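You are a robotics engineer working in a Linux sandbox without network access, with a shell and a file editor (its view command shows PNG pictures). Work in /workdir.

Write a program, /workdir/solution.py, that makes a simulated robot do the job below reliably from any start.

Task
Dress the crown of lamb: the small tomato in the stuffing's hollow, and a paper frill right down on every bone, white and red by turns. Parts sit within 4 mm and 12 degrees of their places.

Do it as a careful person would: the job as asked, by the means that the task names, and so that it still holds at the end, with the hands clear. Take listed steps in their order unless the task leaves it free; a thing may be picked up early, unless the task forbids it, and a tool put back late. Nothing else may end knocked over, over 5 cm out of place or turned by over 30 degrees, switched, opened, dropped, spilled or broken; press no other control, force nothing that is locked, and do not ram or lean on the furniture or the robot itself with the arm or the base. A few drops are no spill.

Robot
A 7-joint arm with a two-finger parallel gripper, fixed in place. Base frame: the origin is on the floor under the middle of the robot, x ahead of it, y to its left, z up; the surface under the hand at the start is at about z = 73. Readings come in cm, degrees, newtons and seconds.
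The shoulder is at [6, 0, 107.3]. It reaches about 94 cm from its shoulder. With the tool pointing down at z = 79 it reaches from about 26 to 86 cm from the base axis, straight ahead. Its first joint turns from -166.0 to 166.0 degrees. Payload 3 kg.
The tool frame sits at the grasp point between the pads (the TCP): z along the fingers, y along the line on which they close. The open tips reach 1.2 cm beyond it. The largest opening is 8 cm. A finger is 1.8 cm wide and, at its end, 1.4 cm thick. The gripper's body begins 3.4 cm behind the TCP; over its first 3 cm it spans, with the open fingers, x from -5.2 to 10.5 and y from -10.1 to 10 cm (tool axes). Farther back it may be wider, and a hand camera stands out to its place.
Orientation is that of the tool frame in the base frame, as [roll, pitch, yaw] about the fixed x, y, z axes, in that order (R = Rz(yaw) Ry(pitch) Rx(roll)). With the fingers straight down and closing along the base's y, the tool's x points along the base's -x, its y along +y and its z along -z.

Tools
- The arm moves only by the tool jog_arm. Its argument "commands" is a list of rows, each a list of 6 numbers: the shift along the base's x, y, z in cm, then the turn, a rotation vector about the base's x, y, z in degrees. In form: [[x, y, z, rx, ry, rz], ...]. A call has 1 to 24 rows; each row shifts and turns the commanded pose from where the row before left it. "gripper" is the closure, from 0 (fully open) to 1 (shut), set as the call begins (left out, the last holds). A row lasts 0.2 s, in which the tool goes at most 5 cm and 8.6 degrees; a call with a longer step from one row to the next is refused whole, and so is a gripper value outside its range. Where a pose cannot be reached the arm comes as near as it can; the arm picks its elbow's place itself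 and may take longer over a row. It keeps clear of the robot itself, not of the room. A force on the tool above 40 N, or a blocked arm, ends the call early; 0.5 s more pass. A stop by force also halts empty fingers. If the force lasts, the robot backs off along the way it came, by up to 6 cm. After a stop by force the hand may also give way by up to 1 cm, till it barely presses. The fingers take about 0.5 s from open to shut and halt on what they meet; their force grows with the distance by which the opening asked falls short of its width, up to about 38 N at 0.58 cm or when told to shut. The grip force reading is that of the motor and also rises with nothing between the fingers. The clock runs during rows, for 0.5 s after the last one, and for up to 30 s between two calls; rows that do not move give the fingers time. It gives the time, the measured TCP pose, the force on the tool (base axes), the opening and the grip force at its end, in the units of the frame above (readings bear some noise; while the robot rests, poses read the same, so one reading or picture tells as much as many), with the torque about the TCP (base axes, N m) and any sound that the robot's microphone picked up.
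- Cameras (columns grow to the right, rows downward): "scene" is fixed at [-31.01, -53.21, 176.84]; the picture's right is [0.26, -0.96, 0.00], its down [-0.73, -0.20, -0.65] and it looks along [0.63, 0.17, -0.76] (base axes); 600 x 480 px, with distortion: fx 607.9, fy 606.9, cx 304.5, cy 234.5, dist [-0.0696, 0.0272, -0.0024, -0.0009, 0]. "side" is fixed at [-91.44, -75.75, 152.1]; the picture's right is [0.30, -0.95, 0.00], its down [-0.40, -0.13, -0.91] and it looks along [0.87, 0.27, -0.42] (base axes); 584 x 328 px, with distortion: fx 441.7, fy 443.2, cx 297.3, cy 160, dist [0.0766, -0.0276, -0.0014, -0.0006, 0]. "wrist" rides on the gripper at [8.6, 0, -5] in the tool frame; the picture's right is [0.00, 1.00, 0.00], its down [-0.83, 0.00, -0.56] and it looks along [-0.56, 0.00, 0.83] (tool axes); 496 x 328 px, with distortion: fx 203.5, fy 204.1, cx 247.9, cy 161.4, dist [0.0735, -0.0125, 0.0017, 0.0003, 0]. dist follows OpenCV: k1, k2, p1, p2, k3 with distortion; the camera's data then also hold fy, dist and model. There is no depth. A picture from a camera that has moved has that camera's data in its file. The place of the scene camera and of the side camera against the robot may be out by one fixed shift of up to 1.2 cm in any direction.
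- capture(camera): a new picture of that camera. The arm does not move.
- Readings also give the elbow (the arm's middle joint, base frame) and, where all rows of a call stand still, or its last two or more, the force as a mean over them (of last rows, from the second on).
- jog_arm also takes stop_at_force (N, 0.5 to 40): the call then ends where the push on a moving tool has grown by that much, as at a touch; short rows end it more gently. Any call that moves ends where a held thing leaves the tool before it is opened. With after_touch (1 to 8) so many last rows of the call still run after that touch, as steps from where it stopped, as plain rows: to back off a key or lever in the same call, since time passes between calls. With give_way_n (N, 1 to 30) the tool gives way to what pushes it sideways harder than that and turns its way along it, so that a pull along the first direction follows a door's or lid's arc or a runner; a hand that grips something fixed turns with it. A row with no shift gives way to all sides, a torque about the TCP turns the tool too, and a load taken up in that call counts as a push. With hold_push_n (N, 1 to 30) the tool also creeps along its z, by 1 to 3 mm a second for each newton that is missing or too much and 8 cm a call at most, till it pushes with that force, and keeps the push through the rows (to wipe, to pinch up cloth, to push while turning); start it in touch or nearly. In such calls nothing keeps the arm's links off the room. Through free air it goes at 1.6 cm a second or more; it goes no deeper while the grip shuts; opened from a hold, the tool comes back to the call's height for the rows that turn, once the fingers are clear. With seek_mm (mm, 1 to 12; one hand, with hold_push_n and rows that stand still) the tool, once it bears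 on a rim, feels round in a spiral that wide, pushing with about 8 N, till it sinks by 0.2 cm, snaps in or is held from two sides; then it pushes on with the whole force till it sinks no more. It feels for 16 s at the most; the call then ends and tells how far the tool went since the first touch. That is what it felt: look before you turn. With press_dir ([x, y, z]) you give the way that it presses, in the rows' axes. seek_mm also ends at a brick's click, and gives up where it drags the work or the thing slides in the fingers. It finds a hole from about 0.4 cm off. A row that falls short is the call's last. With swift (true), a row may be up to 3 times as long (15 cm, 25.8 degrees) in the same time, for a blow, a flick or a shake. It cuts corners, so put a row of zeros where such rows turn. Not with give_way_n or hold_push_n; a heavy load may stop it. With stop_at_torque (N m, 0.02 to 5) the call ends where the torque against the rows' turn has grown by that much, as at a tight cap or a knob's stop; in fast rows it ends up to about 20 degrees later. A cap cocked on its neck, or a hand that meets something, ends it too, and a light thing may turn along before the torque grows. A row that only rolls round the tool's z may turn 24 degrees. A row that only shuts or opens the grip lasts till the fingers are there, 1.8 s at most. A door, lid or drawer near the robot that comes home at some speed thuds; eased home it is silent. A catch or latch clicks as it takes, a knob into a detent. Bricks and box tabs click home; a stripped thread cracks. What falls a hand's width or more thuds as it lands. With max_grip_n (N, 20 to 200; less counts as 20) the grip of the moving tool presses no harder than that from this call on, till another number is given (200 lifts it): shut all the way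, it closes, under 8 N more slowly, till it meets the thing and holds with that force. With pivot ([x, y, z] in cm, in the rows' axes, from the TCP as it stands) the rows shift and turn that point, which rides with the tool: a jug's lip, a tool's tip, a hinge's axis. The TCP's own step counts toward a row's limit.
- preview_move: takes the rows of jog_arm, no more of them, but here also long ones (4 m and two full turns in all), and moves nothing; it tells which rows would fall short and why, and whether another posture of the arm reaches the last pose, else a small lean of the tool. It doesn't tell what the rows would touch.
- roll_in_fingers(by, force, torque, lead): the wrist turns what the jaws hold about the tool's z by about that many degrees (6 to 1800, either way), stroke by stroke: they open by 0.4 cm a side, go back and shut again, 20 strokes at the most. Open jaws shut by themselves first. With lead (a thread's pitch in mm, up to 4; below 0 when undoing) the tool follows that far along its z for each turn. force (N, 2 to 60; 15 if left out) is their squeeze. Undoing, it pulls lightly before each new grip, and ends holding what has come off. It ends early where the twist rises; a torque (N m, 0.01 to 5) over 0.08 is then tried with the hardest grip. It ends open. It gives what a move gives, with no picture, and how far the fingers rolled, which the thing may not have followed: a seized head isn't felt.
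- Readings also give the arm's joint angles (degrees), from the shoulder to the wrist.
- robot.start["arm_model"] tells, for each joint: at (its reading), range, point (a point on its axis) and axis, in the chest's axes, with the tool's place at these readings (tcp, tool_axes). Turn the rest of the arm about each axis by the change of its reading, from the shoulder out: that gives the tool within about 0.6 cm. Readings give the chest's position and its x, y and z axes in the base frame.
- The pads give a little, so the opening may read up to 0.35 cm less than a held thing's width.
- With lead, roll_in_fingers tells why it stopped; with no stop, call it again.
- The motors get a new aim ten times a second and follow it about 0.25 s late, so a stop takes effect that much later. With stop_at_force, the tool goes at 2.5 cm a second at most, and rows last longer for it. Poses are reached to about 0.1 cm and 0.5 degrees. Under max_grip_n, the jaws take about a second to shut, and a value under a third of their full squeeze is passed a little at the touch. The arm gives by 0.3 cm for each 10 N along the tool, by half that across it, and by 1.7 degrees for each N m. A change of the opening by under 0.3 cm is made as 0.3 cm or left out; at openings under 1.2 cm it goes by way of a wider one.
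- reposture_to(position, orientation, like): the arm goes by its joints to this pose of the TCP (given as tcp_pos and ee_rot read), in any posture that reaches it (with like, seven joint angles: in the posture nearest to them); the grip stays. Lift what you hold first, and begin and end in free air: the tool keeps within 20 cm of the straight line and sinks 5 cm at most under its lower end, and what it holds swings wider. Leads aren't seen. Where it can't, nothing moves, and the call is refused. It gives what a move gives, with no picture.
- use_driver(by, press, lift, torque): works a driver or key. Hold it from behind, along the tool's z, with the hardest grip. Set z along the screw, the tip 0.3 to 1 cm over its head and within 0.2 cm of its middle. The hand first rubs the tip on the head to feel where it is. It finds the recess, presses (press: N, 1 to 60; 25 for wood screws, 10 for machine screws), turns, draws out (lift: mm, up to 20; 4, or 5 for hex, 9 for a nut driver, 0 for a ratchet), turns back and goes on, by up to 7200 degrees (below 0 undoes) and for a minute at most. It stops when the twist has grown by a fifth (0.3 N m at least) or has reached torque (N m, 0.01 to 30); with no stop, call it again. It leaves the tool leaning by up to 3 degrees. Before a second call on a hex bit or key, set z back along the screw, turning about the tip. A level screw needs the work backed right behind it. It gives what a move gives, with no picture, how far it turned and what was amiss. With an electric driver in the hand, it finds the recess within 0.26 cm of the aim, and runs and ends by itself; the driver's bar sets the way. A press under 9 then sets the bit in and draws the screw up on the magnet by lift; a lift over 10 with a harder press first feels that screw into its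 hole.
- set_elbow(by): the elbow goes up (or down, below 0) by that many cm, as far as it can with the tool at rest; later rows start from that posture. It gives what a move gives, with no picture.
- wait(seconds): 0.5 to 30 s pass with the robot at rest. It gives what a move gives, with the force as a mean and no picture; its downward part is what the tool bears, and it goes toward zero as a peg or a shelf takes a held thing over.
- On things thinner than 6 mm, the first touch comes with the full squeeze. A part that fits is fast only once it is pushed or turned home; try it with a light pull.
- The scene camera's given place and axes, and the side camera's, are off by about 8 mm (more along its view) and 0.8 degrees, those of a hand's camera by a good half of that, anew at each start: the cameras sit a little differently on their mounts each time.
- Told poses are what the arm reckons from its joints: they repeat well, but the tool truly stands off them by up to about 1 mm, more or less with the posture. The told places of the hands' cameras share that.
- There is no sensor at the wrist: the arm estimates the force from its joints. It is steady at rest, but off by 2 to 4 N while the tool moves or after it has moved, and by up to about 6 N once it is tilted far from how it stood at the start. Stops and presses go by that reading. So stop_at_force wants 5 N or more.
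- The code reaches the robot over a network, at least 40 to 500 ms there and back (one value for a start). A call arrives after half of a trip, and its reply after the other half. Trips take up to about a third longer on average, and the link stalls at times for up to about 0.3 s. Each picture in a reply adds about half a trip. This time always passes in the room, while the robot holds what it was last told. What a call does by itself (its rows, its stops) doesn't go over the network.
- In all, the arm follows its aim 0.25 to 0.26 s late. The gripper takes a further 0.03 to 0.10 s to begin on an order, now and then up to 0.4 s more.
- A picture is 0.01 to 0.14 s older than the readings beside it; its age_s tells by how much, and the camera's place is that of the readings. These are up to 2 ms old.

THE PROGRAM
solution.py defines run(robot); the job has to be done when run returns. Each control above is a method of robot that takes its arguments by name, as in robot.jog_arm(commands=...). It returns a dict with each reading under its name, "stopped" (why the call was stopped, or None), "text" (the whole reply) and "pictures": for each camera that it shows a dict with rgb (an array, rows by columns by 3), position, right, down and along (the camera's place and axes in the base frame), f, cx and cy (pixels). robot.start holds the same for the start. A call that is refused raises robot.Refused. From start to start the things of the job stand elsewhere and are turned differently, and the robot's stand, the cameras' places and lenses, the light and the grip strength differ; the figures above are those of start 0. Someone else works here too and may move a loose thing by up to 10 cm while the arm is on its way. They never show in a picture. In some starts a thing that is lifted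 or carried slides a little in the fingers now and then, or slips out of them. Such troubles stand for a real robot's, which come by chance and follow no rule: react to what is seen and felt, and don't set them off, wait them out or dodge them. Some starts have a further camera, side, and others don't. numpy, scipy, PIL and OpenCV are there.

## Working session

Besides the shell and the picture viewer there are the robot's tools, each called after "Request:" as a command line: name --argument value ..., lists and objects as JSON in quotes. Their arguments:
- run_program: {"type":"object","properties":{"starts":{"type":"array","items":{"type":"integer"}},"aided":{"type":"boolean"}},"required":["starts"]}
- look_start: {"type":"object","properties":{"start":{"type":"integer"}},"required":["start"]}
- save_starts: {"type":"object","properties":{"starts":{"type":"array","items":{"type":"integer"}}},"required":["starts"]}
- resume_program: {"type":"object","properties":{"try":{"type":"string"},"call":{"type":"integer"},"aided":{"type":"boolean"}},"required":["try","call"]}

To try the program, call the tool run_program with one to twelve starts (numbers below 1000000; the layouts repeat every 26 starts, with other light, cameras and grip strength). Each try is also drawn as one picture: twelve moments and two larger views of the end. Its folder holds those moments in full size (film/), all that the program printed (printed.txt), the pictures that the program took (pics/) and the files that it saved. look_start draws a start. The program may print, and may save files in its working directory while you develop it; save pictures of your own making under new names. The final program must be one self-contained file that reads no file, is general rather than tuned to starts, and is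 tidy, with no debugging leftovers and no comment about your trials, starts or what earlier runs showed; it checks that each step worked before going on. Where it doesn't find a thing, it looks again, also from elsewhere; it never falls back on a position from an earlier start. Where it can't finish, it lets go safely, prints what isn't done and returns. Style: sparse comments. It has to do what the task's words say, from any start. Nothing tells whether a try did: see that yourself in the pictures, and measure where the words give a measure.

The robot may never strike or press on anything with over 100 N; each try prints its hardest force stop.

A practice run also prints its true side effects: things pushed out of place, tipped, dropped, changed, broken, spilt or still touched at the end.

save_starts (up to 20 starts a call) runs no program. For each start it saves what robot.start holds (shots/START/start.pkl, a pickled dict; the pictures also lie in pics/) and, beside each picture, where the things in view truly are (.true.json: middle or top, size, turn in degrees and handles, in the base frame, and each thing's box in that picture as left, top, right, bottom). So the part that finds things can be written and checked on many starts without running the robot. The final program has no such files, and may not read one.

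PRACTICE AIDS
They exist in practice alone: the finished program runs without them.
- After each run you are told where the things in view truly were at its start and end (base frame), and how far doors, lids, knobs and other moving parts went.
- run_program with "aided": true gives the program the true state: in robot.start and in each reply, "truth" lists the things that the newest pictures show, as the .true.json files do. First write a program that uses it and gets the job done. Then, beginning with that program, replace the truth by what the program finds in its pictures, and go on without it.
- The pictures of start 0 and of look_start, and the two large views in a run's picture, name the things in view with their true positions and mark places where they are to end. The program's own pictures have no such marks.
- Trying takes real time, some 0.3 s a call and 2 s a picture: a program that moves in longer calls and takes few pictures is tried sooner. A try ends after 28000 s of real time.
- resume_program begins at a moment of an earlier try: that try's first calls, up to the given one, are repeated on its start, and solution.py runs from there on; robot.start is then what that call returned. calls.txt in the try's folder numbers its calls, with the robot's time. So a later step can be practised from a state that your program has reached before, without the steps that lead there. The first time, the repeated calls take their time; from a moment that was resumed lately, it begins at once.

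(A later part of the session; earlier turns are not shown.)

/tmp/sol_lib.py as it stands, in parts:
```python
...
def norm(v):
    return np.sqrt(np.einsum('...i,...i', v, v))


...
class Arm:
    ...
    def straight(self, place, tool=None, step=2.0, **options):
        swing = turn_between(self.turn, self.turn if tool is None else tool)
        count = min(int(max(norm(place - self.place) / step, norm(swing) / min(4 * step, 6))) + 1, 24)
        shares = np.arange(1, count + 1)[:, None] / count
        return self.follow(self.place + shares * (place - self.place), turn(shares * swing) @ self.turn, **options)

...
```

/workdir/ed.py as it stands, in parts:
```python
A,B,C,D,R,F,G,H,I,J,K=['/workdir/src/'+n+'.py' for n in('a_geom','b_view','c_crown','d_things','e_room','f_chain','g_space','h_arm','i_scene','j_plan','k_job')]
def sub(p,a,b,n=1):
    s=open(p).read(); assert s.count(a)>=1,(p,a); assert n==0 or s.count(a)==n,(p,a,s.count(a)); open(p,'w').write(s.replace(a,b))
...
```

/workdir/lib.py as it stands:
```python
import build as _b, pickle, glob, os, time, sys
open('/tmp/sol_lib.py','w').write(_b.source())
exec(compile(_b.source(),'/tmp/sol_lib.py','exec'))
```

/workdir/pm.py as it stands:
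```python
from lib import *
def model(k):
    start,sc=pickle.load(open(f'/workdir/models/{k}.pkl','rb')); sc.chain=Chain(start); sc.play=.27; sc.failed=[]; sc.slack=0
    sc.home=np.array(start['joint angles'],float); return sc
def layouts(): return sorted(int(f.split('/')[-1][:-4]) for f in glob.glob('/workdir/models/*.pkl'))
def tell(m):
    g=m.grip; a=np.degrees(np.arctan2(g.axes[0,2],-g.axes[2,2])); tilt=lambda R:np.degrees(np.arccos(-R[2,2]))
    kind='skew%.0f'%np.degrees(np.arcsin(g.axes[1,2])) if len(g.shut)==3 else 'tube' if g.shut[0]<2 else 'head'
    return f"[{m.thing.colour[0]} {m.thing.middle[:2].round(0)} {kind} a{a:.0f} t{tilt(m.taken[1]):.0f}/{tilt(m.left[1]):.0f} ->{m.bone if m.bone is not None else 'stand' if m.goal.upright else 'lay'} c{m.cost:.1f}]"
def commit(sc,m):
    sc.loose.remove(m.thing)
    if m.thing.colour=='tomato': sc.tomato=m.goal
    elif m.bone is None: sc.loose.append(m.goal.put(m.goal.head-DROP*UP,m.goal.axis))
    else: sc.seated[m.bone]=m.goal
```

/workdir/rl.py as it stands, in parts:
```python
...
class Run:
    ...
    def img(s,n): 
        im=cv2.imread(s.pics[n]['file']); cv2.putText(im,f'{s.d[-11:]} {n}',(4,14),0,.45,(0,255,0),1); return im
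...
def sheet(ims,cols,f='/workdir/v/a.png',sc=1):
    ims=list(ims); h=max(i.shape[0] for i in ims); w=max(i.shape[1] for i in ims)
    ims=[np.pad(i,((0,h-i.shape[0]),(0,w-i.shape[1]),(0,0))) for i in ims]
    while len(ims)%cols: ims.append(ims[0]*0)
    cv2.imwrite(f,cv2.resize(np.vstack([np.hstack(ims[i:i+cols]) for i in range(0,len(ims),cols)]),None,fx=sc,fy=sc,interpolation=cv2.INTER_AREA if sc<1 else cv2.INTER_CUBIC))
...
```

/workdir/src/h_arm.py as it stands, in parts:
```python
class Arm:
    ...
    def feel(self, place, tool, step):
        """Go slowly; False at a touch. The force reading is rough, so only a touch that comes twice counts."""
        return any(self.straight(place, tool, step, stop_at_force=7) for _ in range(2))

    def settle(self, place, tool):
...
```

```bash
cd /workdir && sed -n 83,90p runs/039_start116/notes.txt | cut -c1-200; sed -n 343,360p runs/039_start116/calls.txt | cut -c1-220; python - <<'E'
from rl import *
R=Run('039_start116')
print([n for n in R.pics if 335<n<360])
print(R.scene.keys())
for e in R.log:
    if e['kind']!='note' and 345<=e.get('n',0)<=356:
        L=e.get('last') or e
        print(e['n'],e['kind'],{k:(np.round(v,2).tolist() if k in('tcp_pos','ee_rot','ft_force','finger_gap','grasp_force') else None) for k,v in L.items() if k in('tcp_pos','ee_rot','ft_force','finger_gap','grasp_force')})
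E
cat dev/log.py
```

```text
 338 t698/750 arrived gap 2.42 f 4.1
 338 t698/750  ok stands clear 1.52
 343 t706/757 left gap 3.63 f 0.1
 343 t706/788 move red [75.  47.4 74.1] ax[ 0.82 -0.56  0.12] skew-43 a62 t30/18 ->[ 37.1 -31.   74.2] c9.1
 347 t742/799 hover thing [75.04 47.41 74.09] seen [75.17 47.36 74.09] share 0.51 fill 0.99
 347 t754/804 TROUBLE the fingers closed on nothing
 370 t775/816 crown [64.7   7.01  0.09 64.68  6.99] [-0.06 -0.34 -0.1  -0.11  0.14  0.41] 0.73
 370 t775/817  ok seat 0 white red -1.0 share 0.4 up 0.14 off 0.18
343 706.3 s capture
344 737.1 s jog_arm
345 739.3 s jog_arm
346 741.6 s jog_arm
347 741.7 s capture
348 745.3 s jog_arm
349 746.1 s jog_arm
350 747.1 s jog_arm
351 748.1 s jog_arm
352 749.1 s jog_arm
353 749.8 s jog_arm
354 750.8 s jog_arm
355 751.8 s jog_arm
356 754.0 s jog_arm
357 756.3 s jog_arm
358 758.5 s jog_arm
359 758.6 s capture
360 760.9 s jog_arm
[338, 343, 347, 359]
dict_keys(['crown', 'mount', 'wood', 'loose', 'seated', 'tomato'])
347 pic {'tcp_pos': [76.17, 46.6, 82.14], 'ee_rot': [-168.1, 28.0, -71.3], 'ft_force': [-2.0, -0.2, 1.2], 'finger_gap': 3.63, 'grasp_force': 0.1}


import pickle, time, sys
class Spy:
    def __init__(s,robot): s.r=robot; s.start=robot.start; s.Refused=robot.Refused; s.log=[]; s.last=robot.start; s.n=0; s.truth=[]; s.known={}; s.pic=0; s.t0=time.time(); s.f=open('notes.txt','w')
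    def __getattr__(s,name):
        def call(**kw):
            s.n+=1
            r=getattr(s.r,name)(**kw)
            if name=='capture':
                s.truth=r.get('truth',[]); s.pic=s.n
                s.log.append(dict(kind='pic',n=s.n,camera=kw['camera'],truth=s.truth,last={k:v for k,v in s.last.items() if k not in('pictures','truth','text')}))
            elif 'tcp_pos' in r:
                s.last=r
                if r.get('stopped') and not ('row 9' in r['stopped'] and 'force' in r['stopped']) or 'sound' in r.get('text','').lower() or 'heard' in r.get('text','').lower(): s.f.write(f"   call {s.n} {name} {str(r.get('stopped'))[:48]} at {r['tcp_pos']} {[l for l in r['text'].splitlines() if 'sound' in l.lower() or 'heard' in l.lower()]}\n")
            return r
        return call
    def save(s): pickle.dump(({k:v for k,v in s.start.items() if k!='pictures'},s.log),open('log.pkl','wb'))
def plain(v):
    if isinstance(v,(Frill,Tomato)): return dict(colour=v.colour,head=v.head,axis=v.axis)
    if isinstance(v,Move): return dict(thing=plain(v.thing),goal=plain(v.goal),bone=v.bone,grip=dict(vars(v.grip)),taken=v.taken,left=v.left,cost=v.cost)
    if isinstance(v,Scene): return dict(crown=v.crown.values,mount=v.arm.mount,wood=v.wood,loose=[plain(t) for t in v.loose],seated={b:plain(t) for b,t in v.seated.items()},tomato=v.tomato and plain(v.tomato))
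    return v
def nearest(p,name=('paper frill','small tomato')):
    T=[t for t in SPY.truth if t['name'] in name]
    return min(T,key=lambda t:norm(np.array(t['centre'])-p)) if T else None
def note(*words,skip=False,**kw):
    if skip: return
    s=SPY; L=s.last; out=[str(w) for w in words]
    R=Rotation.from_euler('xyz',L['ee_rot'],degrees=True).as_matrix(); P=np.array(L['tcp_pos'])
    s.log.append(dict(kind='note',tag=str(words[0]),pic=s.pic,**{k:plain(v) for k,v in kw.items()}))
    for k,v in kw.items():
        if isinstance(v,Move):
            g=v.grip
            if words[0]=='move':
                a=np.degrees(np.arctan2(g.axes[0,2],-g.axes[2,2])); tilt=lambda R:np.degrees(np.arccos(-R[2,2]))
                kind='skew%.0f'%np.degrees(np.arcsin(g.axes[1,2])) if len(g.shut)==3 else 'tube' if g.shut[0]<2 else 'head'
                out.append(f"{v.thing.colour} {v.thing.middle.round(1)} ax{v.thing.axis.round(2)} {kind} a{a:.0f} t{tilt(v.taken[1]):.0f}/{tilt(v.left[1]):.0f} ->{v.bone if v.bone is not None else v.goal.middle.round(1)} c{v.cost:.1f}")
            else:
                h=v.goal if words[0] in('left','checked') else g.held(v.thing,P,R); t=nearest(h.middle)
                if t: out.append(f"true-exp {((t['centre']-h.middle)@(np.eye(3) if h is v.goal else R)).round(2)} tilt {t['tilt']}/{np.degrees(np.arccos(min(h.axis[2],1))):.0f}")
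                out.append(f"gap {L['finger_gap']} f {L['grasp_force']}")
        elif isinstance(v,(Frill,Tomato)):
            t=nearest(v.middle); out.append(f"{k} {(v.middle-t['centre']).round(2) if t else v.middle.round(2)}")
        elif isinstance(v,Scene): out.append(f"loose {[len(v.lying(c)) for c in COLOURS]} wanted {[v.wanted(c) for c in COLOURS]} board {v.board is not None} clutter {len(v.clutter[0]) if v.clutter else None}")
        elif isinstance(v,(float,np.floating,np.ndarray)): out.append(f"{k} {np.round(np.float64(v),2)}")
        else: out.append(f"{k} {v}")
    s.f.write(f"{s.pic:4d} t{L['t']:.0f}/{time.time()-s.t0:.0f} "+' '.join(out)+'\n'); s.f.flush()
_run=run
def run(robot):
    global SPY
    SPY=Spy(robot)
    try: _run(SPY)
    finally: SPY.save()
```

```bash
cd /workdir && python - <<'E'
from rl import *
R=Run('039_start116')
ms=[e for e in R.notes if e['tag']=='move']
for m in ms[-3:]:
    mv=[v for v in m.values() if isinstance(v,dict) and 'grip' in v][0]
    print(m['pic'],mv['thing'],{k:np.round(v,2) for k,v in mv['grip'].items()},np.round(mv['taken'][0],2),np.round(mv['taken'][1],2))
ns=[n for n in R.pics if 60<n<90]
print(ns)
sheet([R.img(n) for n in (80,83,86,347,841)]+[R.img([n for n in R.pics if n<=432][-1])],2,sc=1.3)
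E
```

```text
343 {'colour': 'red', 'head': array([76.34909338, 46.50614131, 74.28000327]), 'axis': array([ 0.81789401, -0.56231476,  0.12186672])} {'axes': array([[-0.55,  0.53,  0.65],
       [-0.1 ,  0.73, -0.68],
       [-0.83, -0.44, -0.35]]), 'head': array([0.51, 0.  , 0.8 ]), 'cost': np.float64(3.05), 'shut': array([2.35, 2.05, 1.75]), 'taking': np.float64(3.5), 'leaving': np.float64(3.9)} [76.16 46.53 75.21] [[ 0.28 -0.96  0.05]
 [-0.84 -0.22  0.5 ]
 [-0.47 -0.18 -0.86]]
432 {'colour': 'white', 'head': array([54.10176547, 36.72624054, 78.00033631]), 'axis': array([-2.00508679e-05, -5.78471098e-05,  9.99999998e-01])} {'axes': array([[ 0.,  1.,  0.],
       [ 1., -0.,  0.],
       [ 0.,  0., -1.]]), 'head': array([0., 0., 0.]), 'cost': np.float64(0.0), 'shut': array([2.22, 2.12]), 'taking': np.float64(4.0), 'leaving': np.float64(3.6)} [54.1  36.73 78.  ] [[-0.61  0.79  0.  ]
 [ 0.79  0.61  0.  ]
 [ 0.    0.   -1.  ]]
838 {'colour': 'red', 'head': array([76.16158143, 48.58187376, 74.28010828]), 'axis': array([ 0.98669092, -0.10766662,  0.12185615])} {'axes': array([[-0.56,  0.81,  0.19],
       [ 0.03,  0.25, -0.97],
       [-0.83, -0.53, -0.16]]), 'head': array([ 0.09, -1.56,  0.92]), 'cost': np.float64(4.45), 'shut': array([4.77, 4.47, 4.17]), 'taking': np.float64(5.92), 'leaving': np.float64(6.32)} [74.61 47.94 74.97] [[ 0.17 -0.99 -0.  ]
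 [-0.83 -0.14  0.54]
 [-0.53 -0.09 -0.84]]
[61, 65, 67, 69, 71, 74, 77, 79, 82, 86]Traceback (most recent call last):
  File "<stdin>", line 9, in <module>
  File "/workdir/rl.py", line 16, in img
    im=cv2.imread(s.pics[n]['file']); cv2.putText(im,f'{s.d[-11:]} {n}',(4,14),0,.45,(0,255,0),1); return im
                  ~~~~~~^^^
KeyError: 80
```

View /workdir/v/a.png

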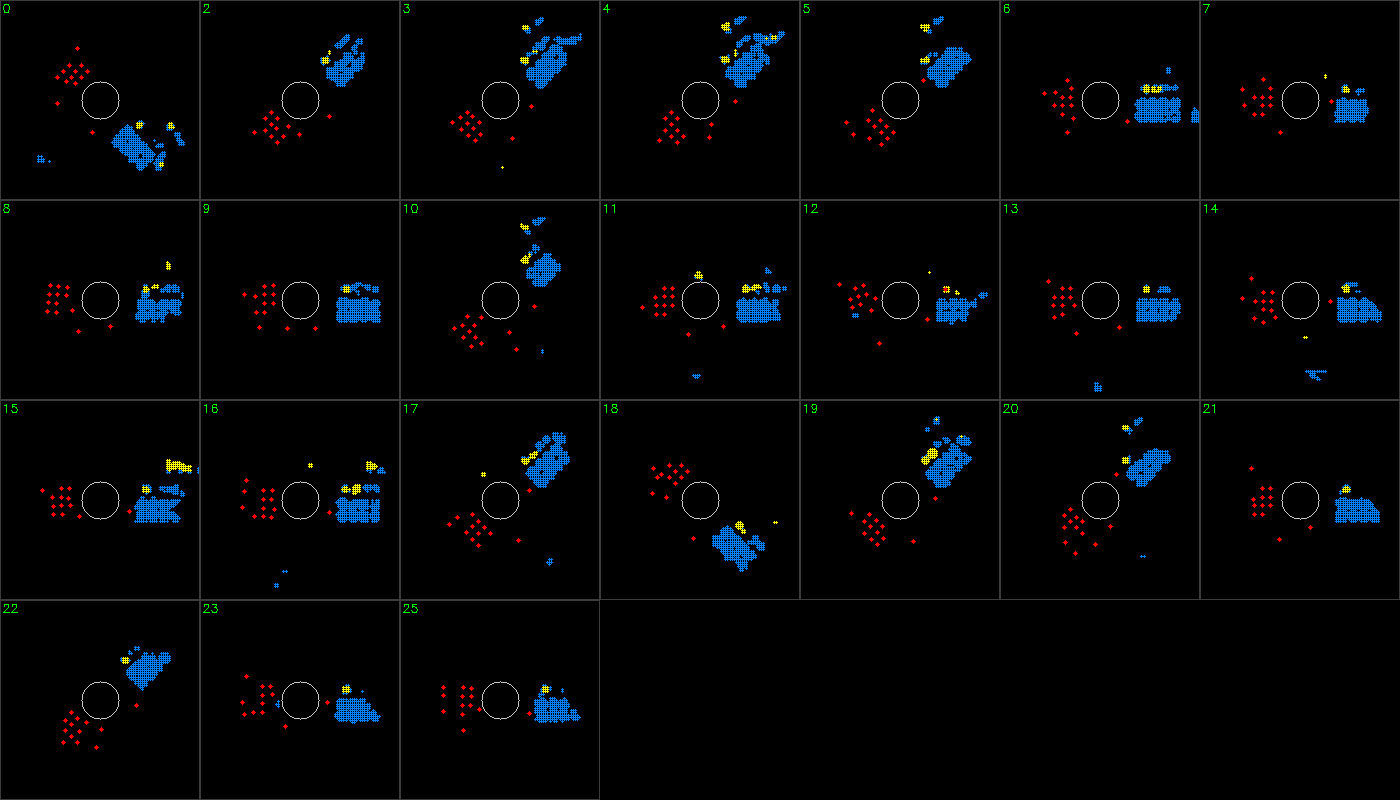

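```bash
cd /workdir && python - <<'E'
from rl import *
R=Run('039_start116')
sheet([R.img(n) for n in (79,82,86,347,841)]+[R.img([n for n in R.pics if n<=432][-1])],2,sc=1.3)
E
grep -l . runs/*_start{12,38,64,90}/notes.txt 2>/dev/null; ls runs | grep -E "_start(12|38|64|90|116)$"
```

```text
runs/013_start12/notes.txt
runs/020_start12/notes.txt
runs/012_start38/notes.txt
runs/027_start38/notes.txt
009_start12
012_start38
013_start12
020_start12
027_start38
039_start116
```

View /workdir/v/a.png

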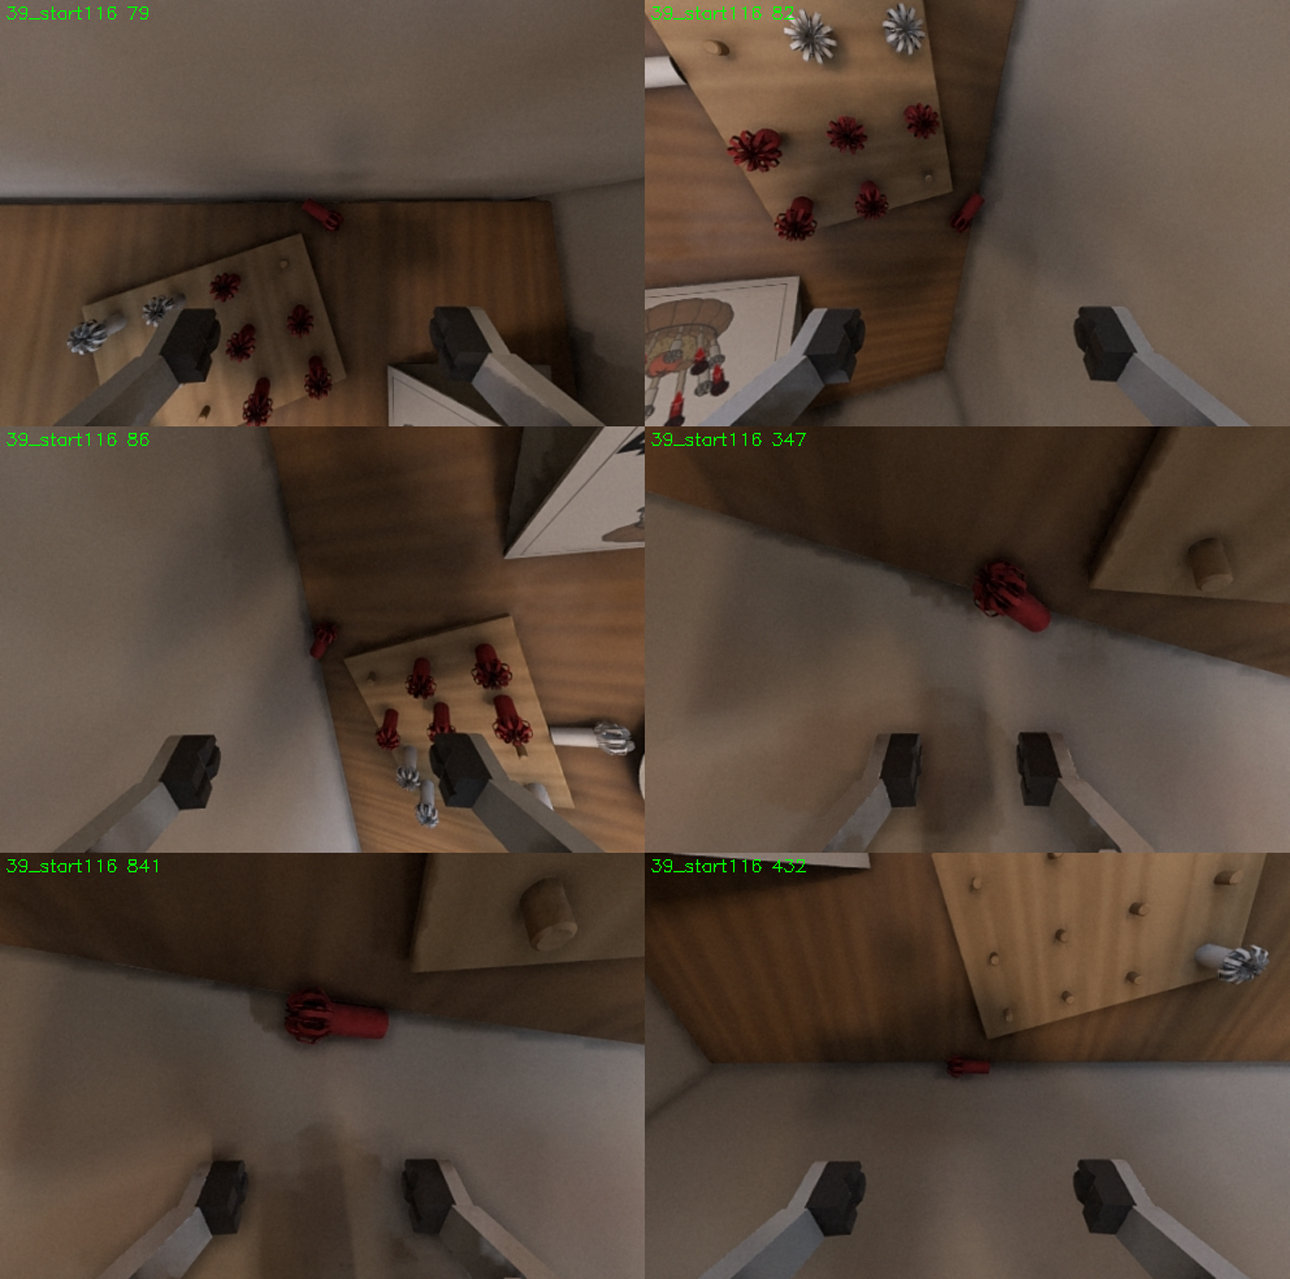

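```bash
cd /workdir && grep -h "skew\|TROUBLE" runs/0{12,13,20,27}_start{12,38}/notes.txt 2>/dev/null | cut -c1-150; echo; grep -H -A3 "skew" runs/0[123]*/notes.txt | grep -v "hover" | grep "skew\|gripped\|TROUBLE" | sed 's/runs.//; s/.notes.txt//' | cut -c1-150 | tail -70
```

```text
 313 t628/635 move red [74.7 47.3 74.1] ax[ 0.81 -0.58  0.12] skew-39 a59 t32/21 ->[ 34.8 -31.1  74.2] c8.5
 618 t994/782 move red [74.8 47.4 74.1] ax[ 0.8  -0.58  0.12] skew-38 a59 t32/21 ->[40.8 27.  74.2] c8.4

017_start6: 302 t600/733 move red [77.5 19.1 74.1] ax[0.92 0.38 0.12] skew7 a-95 t12/12 ->[ 43.3 -20.2  74.3] c5.7
017_start6- 310 t623/748 gripped true-exp [-0.19  0.02  0.03] tilt 83/83 gap 2.48 f 2.7
017_start7: 294 t627/747 move red [81.4 45.3 75.4] ax[-0. -0.  1.] skew8 a49 t49/49 ->[ 48.4 -27.   75.6] c4.6
017_start7- 302 t649/761 gripped true-exp [-0.11 -0.02 -0.07] tilt 0/0 gap 2.51 f 1.8
019_start17: 398 t656/703 move red [51.5 61.  74.1] ax[-0.9   0.42  0.12] skew-13 a65 t18/65 ->[60.2  6.9 75.6] c4.5
019_start17- 406 t674/714 gripped true-exp [-0.    0.02 -0.03] tilt 83/83 gap 2.47 f 7.5
020_start12: 313 t628/635 move red [74.7 47.3 74.1] ax[ 0.81 -0.58  0.12] skew-39 a59 t32/21 ->[ 34.8 -31.1  74.2] c8.5
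020_start12- 321 t657/652 gripped true-exp [-0.25 -0.37  0.18] tilt 82/83 gap 2.5 f 4.1
020_start21: 311 t520/503 move red [85.4 34.2 75.4] ax[-0. -0.  1.] skew-28 a0 t28/28 ->[ 38.6 -29.9  75.6] c5.2
020_start21- 311 t526/506 TROUBLE no free way leads there
020_start21: 380 t617/586 move red [85.4 34.2 75.4] ax[-0. -0.  1.] skew-28 a0 t28/28 ->[ 38.6 -29.9  75.6] c5.2
020_start21- 380 t625/590 TROUBLE no free way leads there
020_start21: 451 t723/677 move red [85.4 34.2 75.4] ax[-0. -0.  1.] skew-28 a0 t28/28 ->[ 38.6 -29.9  75.6] c5.2
020_start21- 451 t731/681 TROUBLE no free way leads there
020_start21: 522 t830/772 move red [85.4 34.2 75.4] ax[-0. -0.  1.] skew-28 a0 t28/28 ->[ 38.6 -29.9  75.6] c5.2
020_start21- 522 t839/776 TROUBLE no free way leads there
020_start21: 621 t961/869 move red [85.5 34.2 75.4] ax[-0. -0.  1.] skew-28 a0 t28/28 ->[ 38.6 -29.9  75.6] c5.3
020_start21- 621 t972/875 TROUBLE no free way leads there
020_start21: 693 t1076/954 move red [85.4 34.2 75.4] ax[-0. -0.  1.] skew-28 a0 t28/28 ->[ 38.6 -29.9  75.6] c5.2
020_start21- 693 t1084/958 TROUBLE no free way leads there
020_start23: 713 t1252/1082 move red [79.8 32.9 75.4] ax[-0. -0.  1.] skew-28 a-7 t29/29 ->[ 36.3 -34.9  75.6] c4.1
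020_start23- 720 t1275/1096 gripped true-exp [ 0.01 -0.1   0.08] tilt 1/0 gap 2.45 f 4.8
020_start25: 271 t461/438 move white [58.  10.5 74.1] ax[-0.59 -0.8   0.12] skew79 a92 t42/42 ->[ 37.  -33.1  74.2] c8.5
020_start25- 275 t485/449 TROUBLE the hand met something on its way down
020_start25: 366 t632/581 move white [58.  10.5 74.1] ax[-0.58 -0.8   0.12] skew-65 a-85 t12/12 ->[ 37.  -33.1  74.2] c6.7
020_start25- 374 t650/592 gripped true-exp [ 0.03  0.04 -0.09] tilt 84/83 gap 4.82 f 8.4
027_start21: 329 t530/485 move red [85.5 34.1 75.4] ax[-0. -0.  1.] skew-28 a0 t28/28 ->[ 34.6 -31.9  75.6] c5.0
027_start21- 333 t550/494 TROUBLE the hand met something on its way down
027_start21: 405 t652/570 move red [85.4 34.2 75.4] ax[ 0. -0.  1.] skew27 a-20 t33/33 ->[ 38.6 -29.9  75.6] c5.4
027_start21- 414 t673/581 gripped true-exp [ 0.03  0.04 -0.01] tilt 1/0 gap 2.42 f 12.8
027_start23: 446 t748/633 move red [79.8 32.9 75.4] ax[-0. -0.  1.] skew-28 a0 t28/28 ->[ 36.3 -34.9  75.6] c4.1
027_start23- 446 t758/637 TROUBLE the arm was stopped on its way
027_start23: 520 t860/705 move red [79.8 32.9 75.4] ax[-0. -0.  1.] skew27 a14 t30/30 ->[ 36.3 -34.9  75.6] c4.5
027_start23- 526 t874/711 gripped true-exp [-0.1   0.09  0.03] tilt 3/0 gap 2.51 f 5.2
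027_start38: 618 t994/782 move red [74.8 47.4 74.1] ax[ 0.8  -0.58  0.12] skew-38 a59 t32/21 ->[40.8 27.  74.2] c8.4
027_start38- 625 t1017/793 gripped true-exp [-0.22 -0.37  0.14] tilt 82/83 gap 2.52 f 4.4
032_start32: 707 t1116/962 move red [77.8 19.  74.1] ax[0.92 0.37 0.12] skew10 a-95 t12/12 ->[ 43.5 -20.5  74.2] c5.7
032_start32- 711 t1137/971 gripped true-exp [ 0.09  0.15 -0.07] tilt 83/83 gap 2.47 f 6.0
032_start33: 831 t1298/1098 move red [81.5 45.2 75.4] ax[-0. -0.  1.] skew7 a53 t53/53 ->[ 48.6 -29.   75.6] c3.6
032_start33- 836 t1326/1110 gripped true-exp [-0.03 -0.17 -0.  ] tilt 0/0 gap 2.48 f 5.9
035_start0:1779 t3002/2273 move white [ 37.8 -57.   75.9] ax[ 0.67  0.67 -0.32] skew14 a137 t28/55 ->[  2.  -47.7  74.2] c12.2
035_start0-1784 t3043/2290 gripped true-exp [-0.2  -0.1   0.11] tilt 115/109 gap 2.5 f 7.2
035_start20: 420 t748/504 move white [52.2 58.5 74.3] ax[-0.07  0.98  0.18] skew34 a81 t6/2 ->[55.6  4.  74.2] c6.8
035_start20- 423 t777/514 gripped true-exp [0.08 0.08 0.16] tilt 83/80 gap 2.52 f 6.4
035_start20:1707 t3327/2436 move red [50.7 53.6 75.7] ax[ 0.31 -0.85 -0.43] skew-0 a140 t25/57 ->[54.   4.  74.2] c13.2
035_start20-1713 t3375/2462 gripped true-exp [-0.02 -0.12  0.16] tilt 115/116 gap 2.44 f 4.3
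035_start7: 614 t1243/778 move white [ 76.  -12.4  74.1] ax[-0.22  0.97  0.12] skew-75 a-54 t8/8 ->[ 47.2 -27.6  74.2] c7.6
035_start7- 620 t1295/797 gripped true-exp [ 0.14 -0.03 -0.03] tilt 83/83 gap 4.91 f 7.2
035_start7: 762 t1734/1231 move red [81.4 45.2 75.4] ax[-0. -0.  1.] skew7 a53 t53/53 ->[ 46.4 -29.   75.6] c3.7
035_start7- 767 t1782/1250 gripped true-exp [0.01 0.05 0.  ] tilt 0/0 gap 2.47 f 4.2
035_start7:1375 t3114/2204 move white [69.9 -2.9 75.5] ax[ 0.62  0.76 -0.22] skew16 a126 t25/43 ->[ 46.8 -27.   74.2] c10.9
035_start7-1378 t3156/2229 gripped true-exp [0.09 0.07 0.04] tilt 115/103 gap 2.52 f 7.1
036_start1: 605 t1033/769 move white [47.4 61.9 74.3] ax[-0.21  0.95  0.22] skew26 a72 t6/9 ->[54.6  6.5 74.2] c5.5
036_start1- 608 t1065/781 gripped true-exp [ 0.08 -0.12  0.27] tilt 83/77 gap 2.5 f 6.9
036_start22: 748 t1224/893 move white [75.  49.5 74.1] ax[-0.97 -0.19  0.12] skew-76 a5 t36/7 ->[55.9  9.2 74.2] c9.6
036_start22- 753 t1259/907 gripped true-exp [-0.04 -0.   -0.1 ] tilt 83/83 gap 4.9 f 6.0
036_start9: 472 t874/672 move white [ 79.4 -16.3  74.1] ax[-0.53  0.84  0.12] skew-39 a89 t8/8 ->[ 38.2 -34.8  74.2] c5.8
036_start9- 477 t920/690 gripped true-exp [-0.07 -0.15 -0.05] tilt 83/83 gap 2.47 f 8.3
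036_start9: 515 t996/773 move white [62.6 12.3 75.2] ax[ 0.07 -0.99  0.13] skew-14 a120 t37/37 ->[ 35.8 -36.2  74.2] c7.3
036_start9- 519 t1031/786 gripped true-exp [0.12 0.09 0.3 ] tilt 88/83 gap 2.5 f 10.7
038_start103: 201 t366/325 move white [57.8 10.7 74.1] ax[-0.58 -0.8   0.12] skew-66 a-58 t6/14 ->[ 40.1 -32.8  74.2] c8.0
038_start103- 205 t399/338 gripped true-exp [-0.22 -0.02 -0.1 ] tilt 83/83 gap 4.84 f 7.3
039_start103: 209 t367/445 move white [57.9 10.8 74.1] ax[-0.59 -0.8   0.12] skew-64 a-68 t10/6 ->[ 39.3 -31.4  74.2] c8.7
039_start103- 214 t403/458 gripped gap 4.81 f 5.9
039_start114: 583 t963/828 move red [38.5 74.8 74.1] ax[-0.02  0.99  0.12] skew23 a-94 t12/12 ->[12.6 51.9 74.2] c6.8
039_start114- 587 t986/836 gripped gap 2.5 f 7.3
039_start116: 343 t706/788 move red [75.  47.4 74.1] ax[ 0.82 -0.56  0.12] skew-43 a62 t30/18 ->[ 37.1 -31.   74.2] c9.1
039_start116- 347 t754/804 TROUBLE the fingers closed on nothing
039_start116: 838 t1425/1224 move red [74.6 48.8 74.1] ax[ 0.99 -0.11  0.12] skew-76 a49 t32/10 ->[ 37.1 -31.   74.2] c13.2
```

```bash
cd /workdir && cat build.py && cat dev/sab.py | head -50 && ls dev && cat > solution.py <<'E'
import numpy as np
def run(robot):
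    print(robot.start['tcp_pos'],robot.start.get('ft_force'),robot.start.get('joint angles'))
    for i in range(14):
        r=robot.jog_arm(commands=[[0,0,-0.5,0,0,0],[0]*6,[0]*6],stop_at_force=12)
        print(r['tcp_pos'],r['ee_rot'],r['ft_force'],r['ft_torque'],r['joint angles'],str(r['stopped'])[:30])
        if np.linalg.norm(r['ft_force'])>22: break
    robot.capture(camera='scene'); robot.capture(camera='wrist')
E
```

```text
import glob,sys,re
def source(extra=()):
    return ''.join(open(f).read() for f in sorted(glob.glob('/workdir/src/*.py'))+list(extra))
def final():
    s=source().replace("\n\ndef note(*words, **named):\n    pass\n","")
    return ''.join(l for l in s.splitlines(True) if not l.lstrip().startswith('note('))
if __name__=='__main__':
    open('/workdir/solution.py','w').write(source(sys.argv[1:]) if sys.argv[1:] else final())

_take,_bone=Job.take,Job.put_on_bone
def sab(job):
    if not hasattr(job,'rng'):
        job.rng=np.random.default_rng(int(job.arm.robot.start['pictures']['wrist']['rgb'].sum())); k=job.rng.permutation(np.arange(1,13))
        job.events={int(a):b for a,b in zip(k,EVENTS)}; job.count=-1; note('SAB',job.events)
def take(self,move):
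    sab(self); self.count+=1; _take(self,move); arm=self.arm
    if self.events.get(self.count)=='near' and move.thing.colour!='tomato':
        d=unit((self.scene.crown.middle-arm.place)*[1,1,0])*self.rng.uniform(0,5)+self.rng.uniform(2,9)*UP
        arm.straight(arm.place+d); arm.grip(4); note('SAB near',arm.place); self.check_hold()
def bone(self,move):
    arm=self.arm; e=self.events.get(self.count); place,tool,way=move.left; out=self.scene.crown.outward[move.bone]
    if e=='miss':
        d=square_to(way,self.rng.uniform(0,360))*self.rng.uniform(.55,1.0); move.left=(place+d,tool,way); note('SAB miss',(d@tool).round(2))
    if e in('out','in'):
        arm.travel(self.scene.space(),place+LIFT*way,tool,move.grip.box(move.thing),self.scene.crown.middle)
        arm.straight(arm.place+out*(self.rng.uniform(1,3) if e=='out' else -self.rng.uniform(3.5,6))); arm.grip(4); note('SAB '+e,arm.place); self.check_hold()
    _bone(self,move)
Job.take,Job.put_on_bone=take,bone
base.py
cam.py
collect.py
devbase.py
gx.py
log.py
sab.py
spy.py
survey.py
wall.py
```

Request:
resume_program --try "039_start116" --call 841 --aided true

```text
start 116: the program ran to its end; ended at 1454 s after 16 calls; force stops 0; side effects: crown board is still touched; picture: runs/040_start116/film.png
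truly, at the start (base frame, cm): paper frill middle [53.9, 36.8, 76.4], turned 107.0 degrees; paper frill middle [65.0, 40.2, 76.4], turned 107.0 degrees; paper frill middle [35.5, 20.7, 75.4], turned -30.0 degrees; paper frill middle [66.7, 34.9, 76.4], turned 107.0 degrees; paper frill middle [57.3, 26.1, 76.4], turned 107.0 degrees; paper frill middle [68.3, 29.5, 76.4], turned 107.0 degrees; paper frill middle [59.5, 38.5, 76.4], turned 107.0 degrees; paper frill middle [75.0, 47.4, 74.1], turned -119.0 degrees; paper frill middle [61.1, 33.1, 76.4], turned 107.0 degrees; paper frill middle [72.2, 36.6, 76.4], turned 107.0 degrees; paper frill middle [65.3, 23.2, 74.1], turned -138.0 degrees; paper frill middle [73.9, 31.3, 76.4], turned 107.0 degrees; small tomato middle [51.5, -11.6, 74.8], turned 83.0 degrees
truly, at the end (base frame, cm): paper frill middle [68.6, -0.1, 86.7], turned 162.0 degrees; paper frill middle [57.5, 2.9, 86.7], turned -173.0 degrees; paper frill middle [56.3, 7.1, 86.7], turned -83.0 degrees; paper frill middle [64.6, 15.3, 86.7], turned 124.0 degrees; paper frill middle [68.7, 14.2, 86.7], turned 105.0 degrees; paper frill middle [71.7, 2.9, 86.7], turned 63.0 degrees; paper frill middle [72.8, 7.0, 86.7], turned 153.0 degrees; paper frill middle [74.5, 48.8, 74.1], turned -106.0 degrees; paper frill middle [60.3, 14.2, 86.7], turned 139.0 degrees; paper frill middle [71.7, 11.2, 86.7], turned 93.0 degrees; paper frill middle [60.5, -0.2, 86.7], turned 141.0 degrees; paper frill middle [64.6, -1.3, 86.7], turned 138.0 degrees; small tomato middle [64.6, 7.0, 83.9], turned 38.0 degrees; frill board middle [63.9, 34.0, 74.3], turned -73.0 degrees; serving platter middle [64.5, 7.0, 74.0], turned 90.0 degrees; crown roast leaflet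 middle [90.9, 9.1, 86.3], turned -92.0 degrees
[74.65, 47.89, 81.95] [-0.2, -2.8, 2.6] [24.7, 68.9, 11.8, 52.9, 24.9, 45.2, -87.6]
[74.6, 47.89, 81.52] [-173.5, 32.1, -78.6] [-1.4, -3.6, 4.5] [-0.01, -0.13, 0.25] [24.7, 69.3, 12.0, 52.9, 25.0, 44.7, -88.0] None
[74.62, 47.88, 80.93] [-173.4, 32.2, -78.4] [-3.0, -4.9, 5.0] [-0.05, -0.22, 0.29] [24.7, 70.2, 12.1, 52.2, 24.9, 44.6, -88.3] None
[74.59, 47.89, 80.5] [-173.5, 32.1, -78.6] [-1.2, -3.2, 4.2] [-0.04, -0.21, 0.21] [24.7, 70.7, 12.1, 51.9, 24.9, 44.5, -88.2] None
[74.6, 47.9, 80.03] [-173.4, 32.2, -78.5] [-2.7, -4.1, 5.6] [0.0, -0.25, 0.26] [24.8, 71.5, 12.2, 51.2, 24.8, 44.4, -88.5] None
[74.58, 47.89, 79.43] [-173.5, 32.3, -78.5] [-1.6, -2.1, 4.7] [-0.15, -0.16, 0.25] [24.8, 72.3, 12.3, 50.4, 24.8, 44.4, -88.5] None
[74.62, 47.88, 78.91] [-173.6, 32.1, -78.6] [-1.4, -1.6, 3.8] [-0.24, -0.13, 0.27] [24.9, 73.2, 12.3, 49.6, 24.6, 44.4, -88.5] None
[74.64, 47.89, 78.44] [-173.5, 32.2, -78.6] [-1.0, -3.0, 4.2] [-0.01, -0.3, 0.23] [24.9, 74.0, 12.4, 48.9, 24.6, 44.3, -88.6] None
[74.61, 47.9, 77.91] [-173.6, 32.2, -78.6] [-1.5, -1.9, 3.5] [-0.14, -0.3, 0.18] [25.0, 74.8, 12.4, 48.1, 24.5, 44.3, -88.7] None
[74.59, 47.87, 77.42] [-173.6, 32.2, -78.6] [-0.4, -3.0, 3.4] [-0.03, -0.24, 0.11] [25.0, 75.6, 12.5, 47.4, 24.4, 44.3, -88.7] None
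[74.61, 47.9, 77.01] [-173.5, 32.3, -78.6] [-0.7, -3.2, 4.5] [-0.04, -0.21, 0.1] [25.1, 76.3, 12.5, 46.7, 24.4, 44.2, -88.8] None
[74.63, 47.91, 76.38] [-173.3, 32.4, -78.4] [-2.8, -5.1, 4.2] [0.09, -0.32, 0.23] [25.1, 77.5, 12.7, 45.6, 24.3, 44.2, -89.1] None
[74.64, 47.89, 75.99] [-173.5, 32.2, -78.5] [-1.9, -3.2, 3.8] [-0.03, -0.26, 0.22] [25.3, 78.4, 12.6, 44.3, 24.1, 44.6, -88.8] None
[74.58, 47.91, 75.41] [-173.5, 32.3, -78.5] [-2.6, -4.1, 3.2] [-0.04, -0.36, 0.04] [25.4, 79.2, 12.7, 43.6, 24.1, 44.4, -88.9] None
[74.65, 47.87, 75.0] [-173.6, 32.1, -78.5] [-0.8, -2.7, 3.8] [-0.1, -0.28, 0.09] [25.5, 80.5, 12.6, 41.9, 23.7, 45.1, -88.7] None
```

```bash
cd /workdir && cat ed.py | head -30; cat t_plan.py | head -50; cat lib.py; cat dev/gx.py | head -60
```

```text
A,B,C,D,R,F,G,H,I,J,K=['/workdir/src/'+n+'.py' for n in('a_geom','b_view','c_crown','d_things','e_room','f_chain','g_space','h_arm','i_scene','j_plan','k_job')]
def sub(p,a,b,n=1):
    s=open(p).read(); assert s.count(a)>=1,(p,a); assert n==0 or s.count(a)==n,(p,a,s.count(a)); open(p,'w').write(s.replace(a,b))
def span(p,a,b,new):
    s=open(p).read(); assert s.count(a)==1,(a,s.count(a)); i=s.index(a); j=s.index(b,i+1) if b else len(s); open(p,'w').write(s[:i]+new+s[j:])
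from pm import *
def routed(sc,m,q):
    ch=sc.chain; sp=sc.space(); t0=time.time()
    a=ch.inverse((m.taken[0]+LIFT*m.taken[2])[None],m.taken[1][None])[0][0]; b=ch.inverse((m.left[0]+LIFT*m.left[2])[None],m.left[1][None])[0][0]
    try:
        sp.route(q,a,m.grip.taking); sp=sc.space(m.thing); st=sp.route(a,b,2.3,m.grip.box(m.thing),sc.crown.middle)
        P=ch.forward(np.concatenate([sp.between(x,y) for x,y in zip(st,st[1:])]))[0]; r=norm((P-sc.crown.middle)[:,:2])
        o='X' if r.min()<min(9.8,min(r[0],r[-1])-.4) else ''
    except NoWay: o='NOWAY'
    return b,o+(f'({time.time()-t0:.0f}s)' if time.time()-t0>3 else '')
if __name__=='__main__':
  for s in [int(a) for a in sys.argv[1:]] or layouts():
    sc=model(s); t0=time.time(); o=[]; q=sc.home
    for col in COLOURS:
        for k in range(14):
            if not sc.lying(col) or not sc.wanted(col): break
            m=plan_tomato(sc) if col=='tomato' else plan_frill(sc,col)
            if not np.isfinite(m.cost): o.append('INF'+tell(m)); break
            q,r=routed(sc,m,q)
            if m.cost>2 or r: o.append(tell(m)*int(m.cost>2)+r)
            commit(sc,m)
    print(s,len(sc.seated),'%.0fs'%(time.time()-t0),' '.join(o),flush=True)
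import build as _b, pickle, glob, os, time, sys
open('/tmp/sol_lib.py','w').write(_b.source())
exec(compile(_b.source(),'/tmp/sol_lib.py','exec'))
import numpy as np
from scipy.spatial.transform import Rotation
class G:
    def __init__(s,robot):
        s.r=robot; s.last=S=robot.start; s.R=Rotation.from_euler('xyz',S['ee_rot'],degrees=True).as_matrix(); s.P=np.array(S['tcp_pos'])
    def jog(s,rows,**k):
        r=s.r.jog_arm(commands=rows,**k); r['dt']=r['t']-s.last['t']; s.last=r; return r
    def g(s,gap,**k): return s.jog([[0.0]*6],gripper=1-gap/8,**k)
    def to(s,p):
        d=p-np.array(s.last['tcp_pos']); n=int(np.linalg.norm(d)/2)+1; return s.jog([[*(d/n),0,0,0]]*n)
    def spin(s,a,**k):
        n=int(abs(a)/8)+1; return s.jog([[0,0,0,0,0,a/n]]*n,**k)
def S(r): return f"{r['finger_gap']:.2f}/{r['grasp_force']:.1f}/{r['dt']:.1f}"+('!' if r['stopped'] else '')
```

```bash
cd /workdir && cat pm.py; cat mk_models.py; python - <<'E'
from ed import *
sub(I.replace('i_scene','h_arm'),'''        """Go slowly; False at a touch. The force reading is rough, so only a touch that comes twice counts."""
        return any(self.straight(place, tool, step, stop_at_force=7) for _ in range(2))
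''','''        """Go slowly; False at a touch. The force reading is rough, so a touch has to come twice at one place."""
        left = np.inf
        while not self.straight(place, tool, step, stop_at_force=7):
            left, before = norm(place - self.place), left
            if left > before - 0.8:
                return False
        return True
''')
E
```

```text
from lib import *
def model(k):
    start,sc=pickle.load(open(f'/workdir/models/{k}.pkl','rb')); sc.chain=Chain(start); sc.play=.27; sc.failed=[]; sc.slack=0
    sc.home=np.array(start['joint angles'],float); return sc
def layouts(): return sorted(int(f.split('/')[-1][:-4]) for f in glob.glob('/workdir/models/*.pkl'))
def tell(m):
    g=m.grip; a=np.degrees(np.arctan2(g.axes[0,2],-g.axes[2,2])); tilt=lambda R:np.degrees(np.arccos(-R[2,2]))
    kind='skew%.0f'%np.degrees(np.arcsin(g.axes[1,2])) if len(g.shut)==3 else 'tube' if g.shut[0]<2 else 'head'
    return f"[{m.thing.colour[0]} {m.thing.middle[:2].round(0)} {kind} a{a:.0f} t{tilt(m.taken[1]):.0f}/{tilt(m.left[1]):.0f} ->{m.bone if m.bone is not None else 'stand' if m.goal.upright else 'lay'} c{m.cost:.1f}]"
def commit(sc,m):
    sc.loose.remove(m.thing)
    if m.thing.colour=='tomato': sc.tomato=m.goal
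    elif m.bone is None: sc.loose.append(m.goal.put(m.goal.head-DROP*UP,m.goal.axis))
    else: sc.seated[m.bone]=m.goal
from t_sv import *
seen=set()
for r in runs(*sys.argv[1:])[::-1]:
    k=int(r.d.split('start')[-1])%26
    if k in seen: continue
    seen.add(k)
    try: sc,CV,V,pts,T=scene_for(r)
    except Exception as e: print(r.d,e); seen.discard(k); continue
    sc.board=find_board(V[::3],sc.crown); sc.loose=[thing(t) for t in r.scene['loose']]; sc.map_clutter(V,pts)
    pickle.dump((r.start,sc),open(f'models/{k}.pkl','wb')); print(k,len(sc.loose),len(sc.room.uprights),sc.board is not None,len(sc.clutter[0]),end=' | ',flush=True)
```

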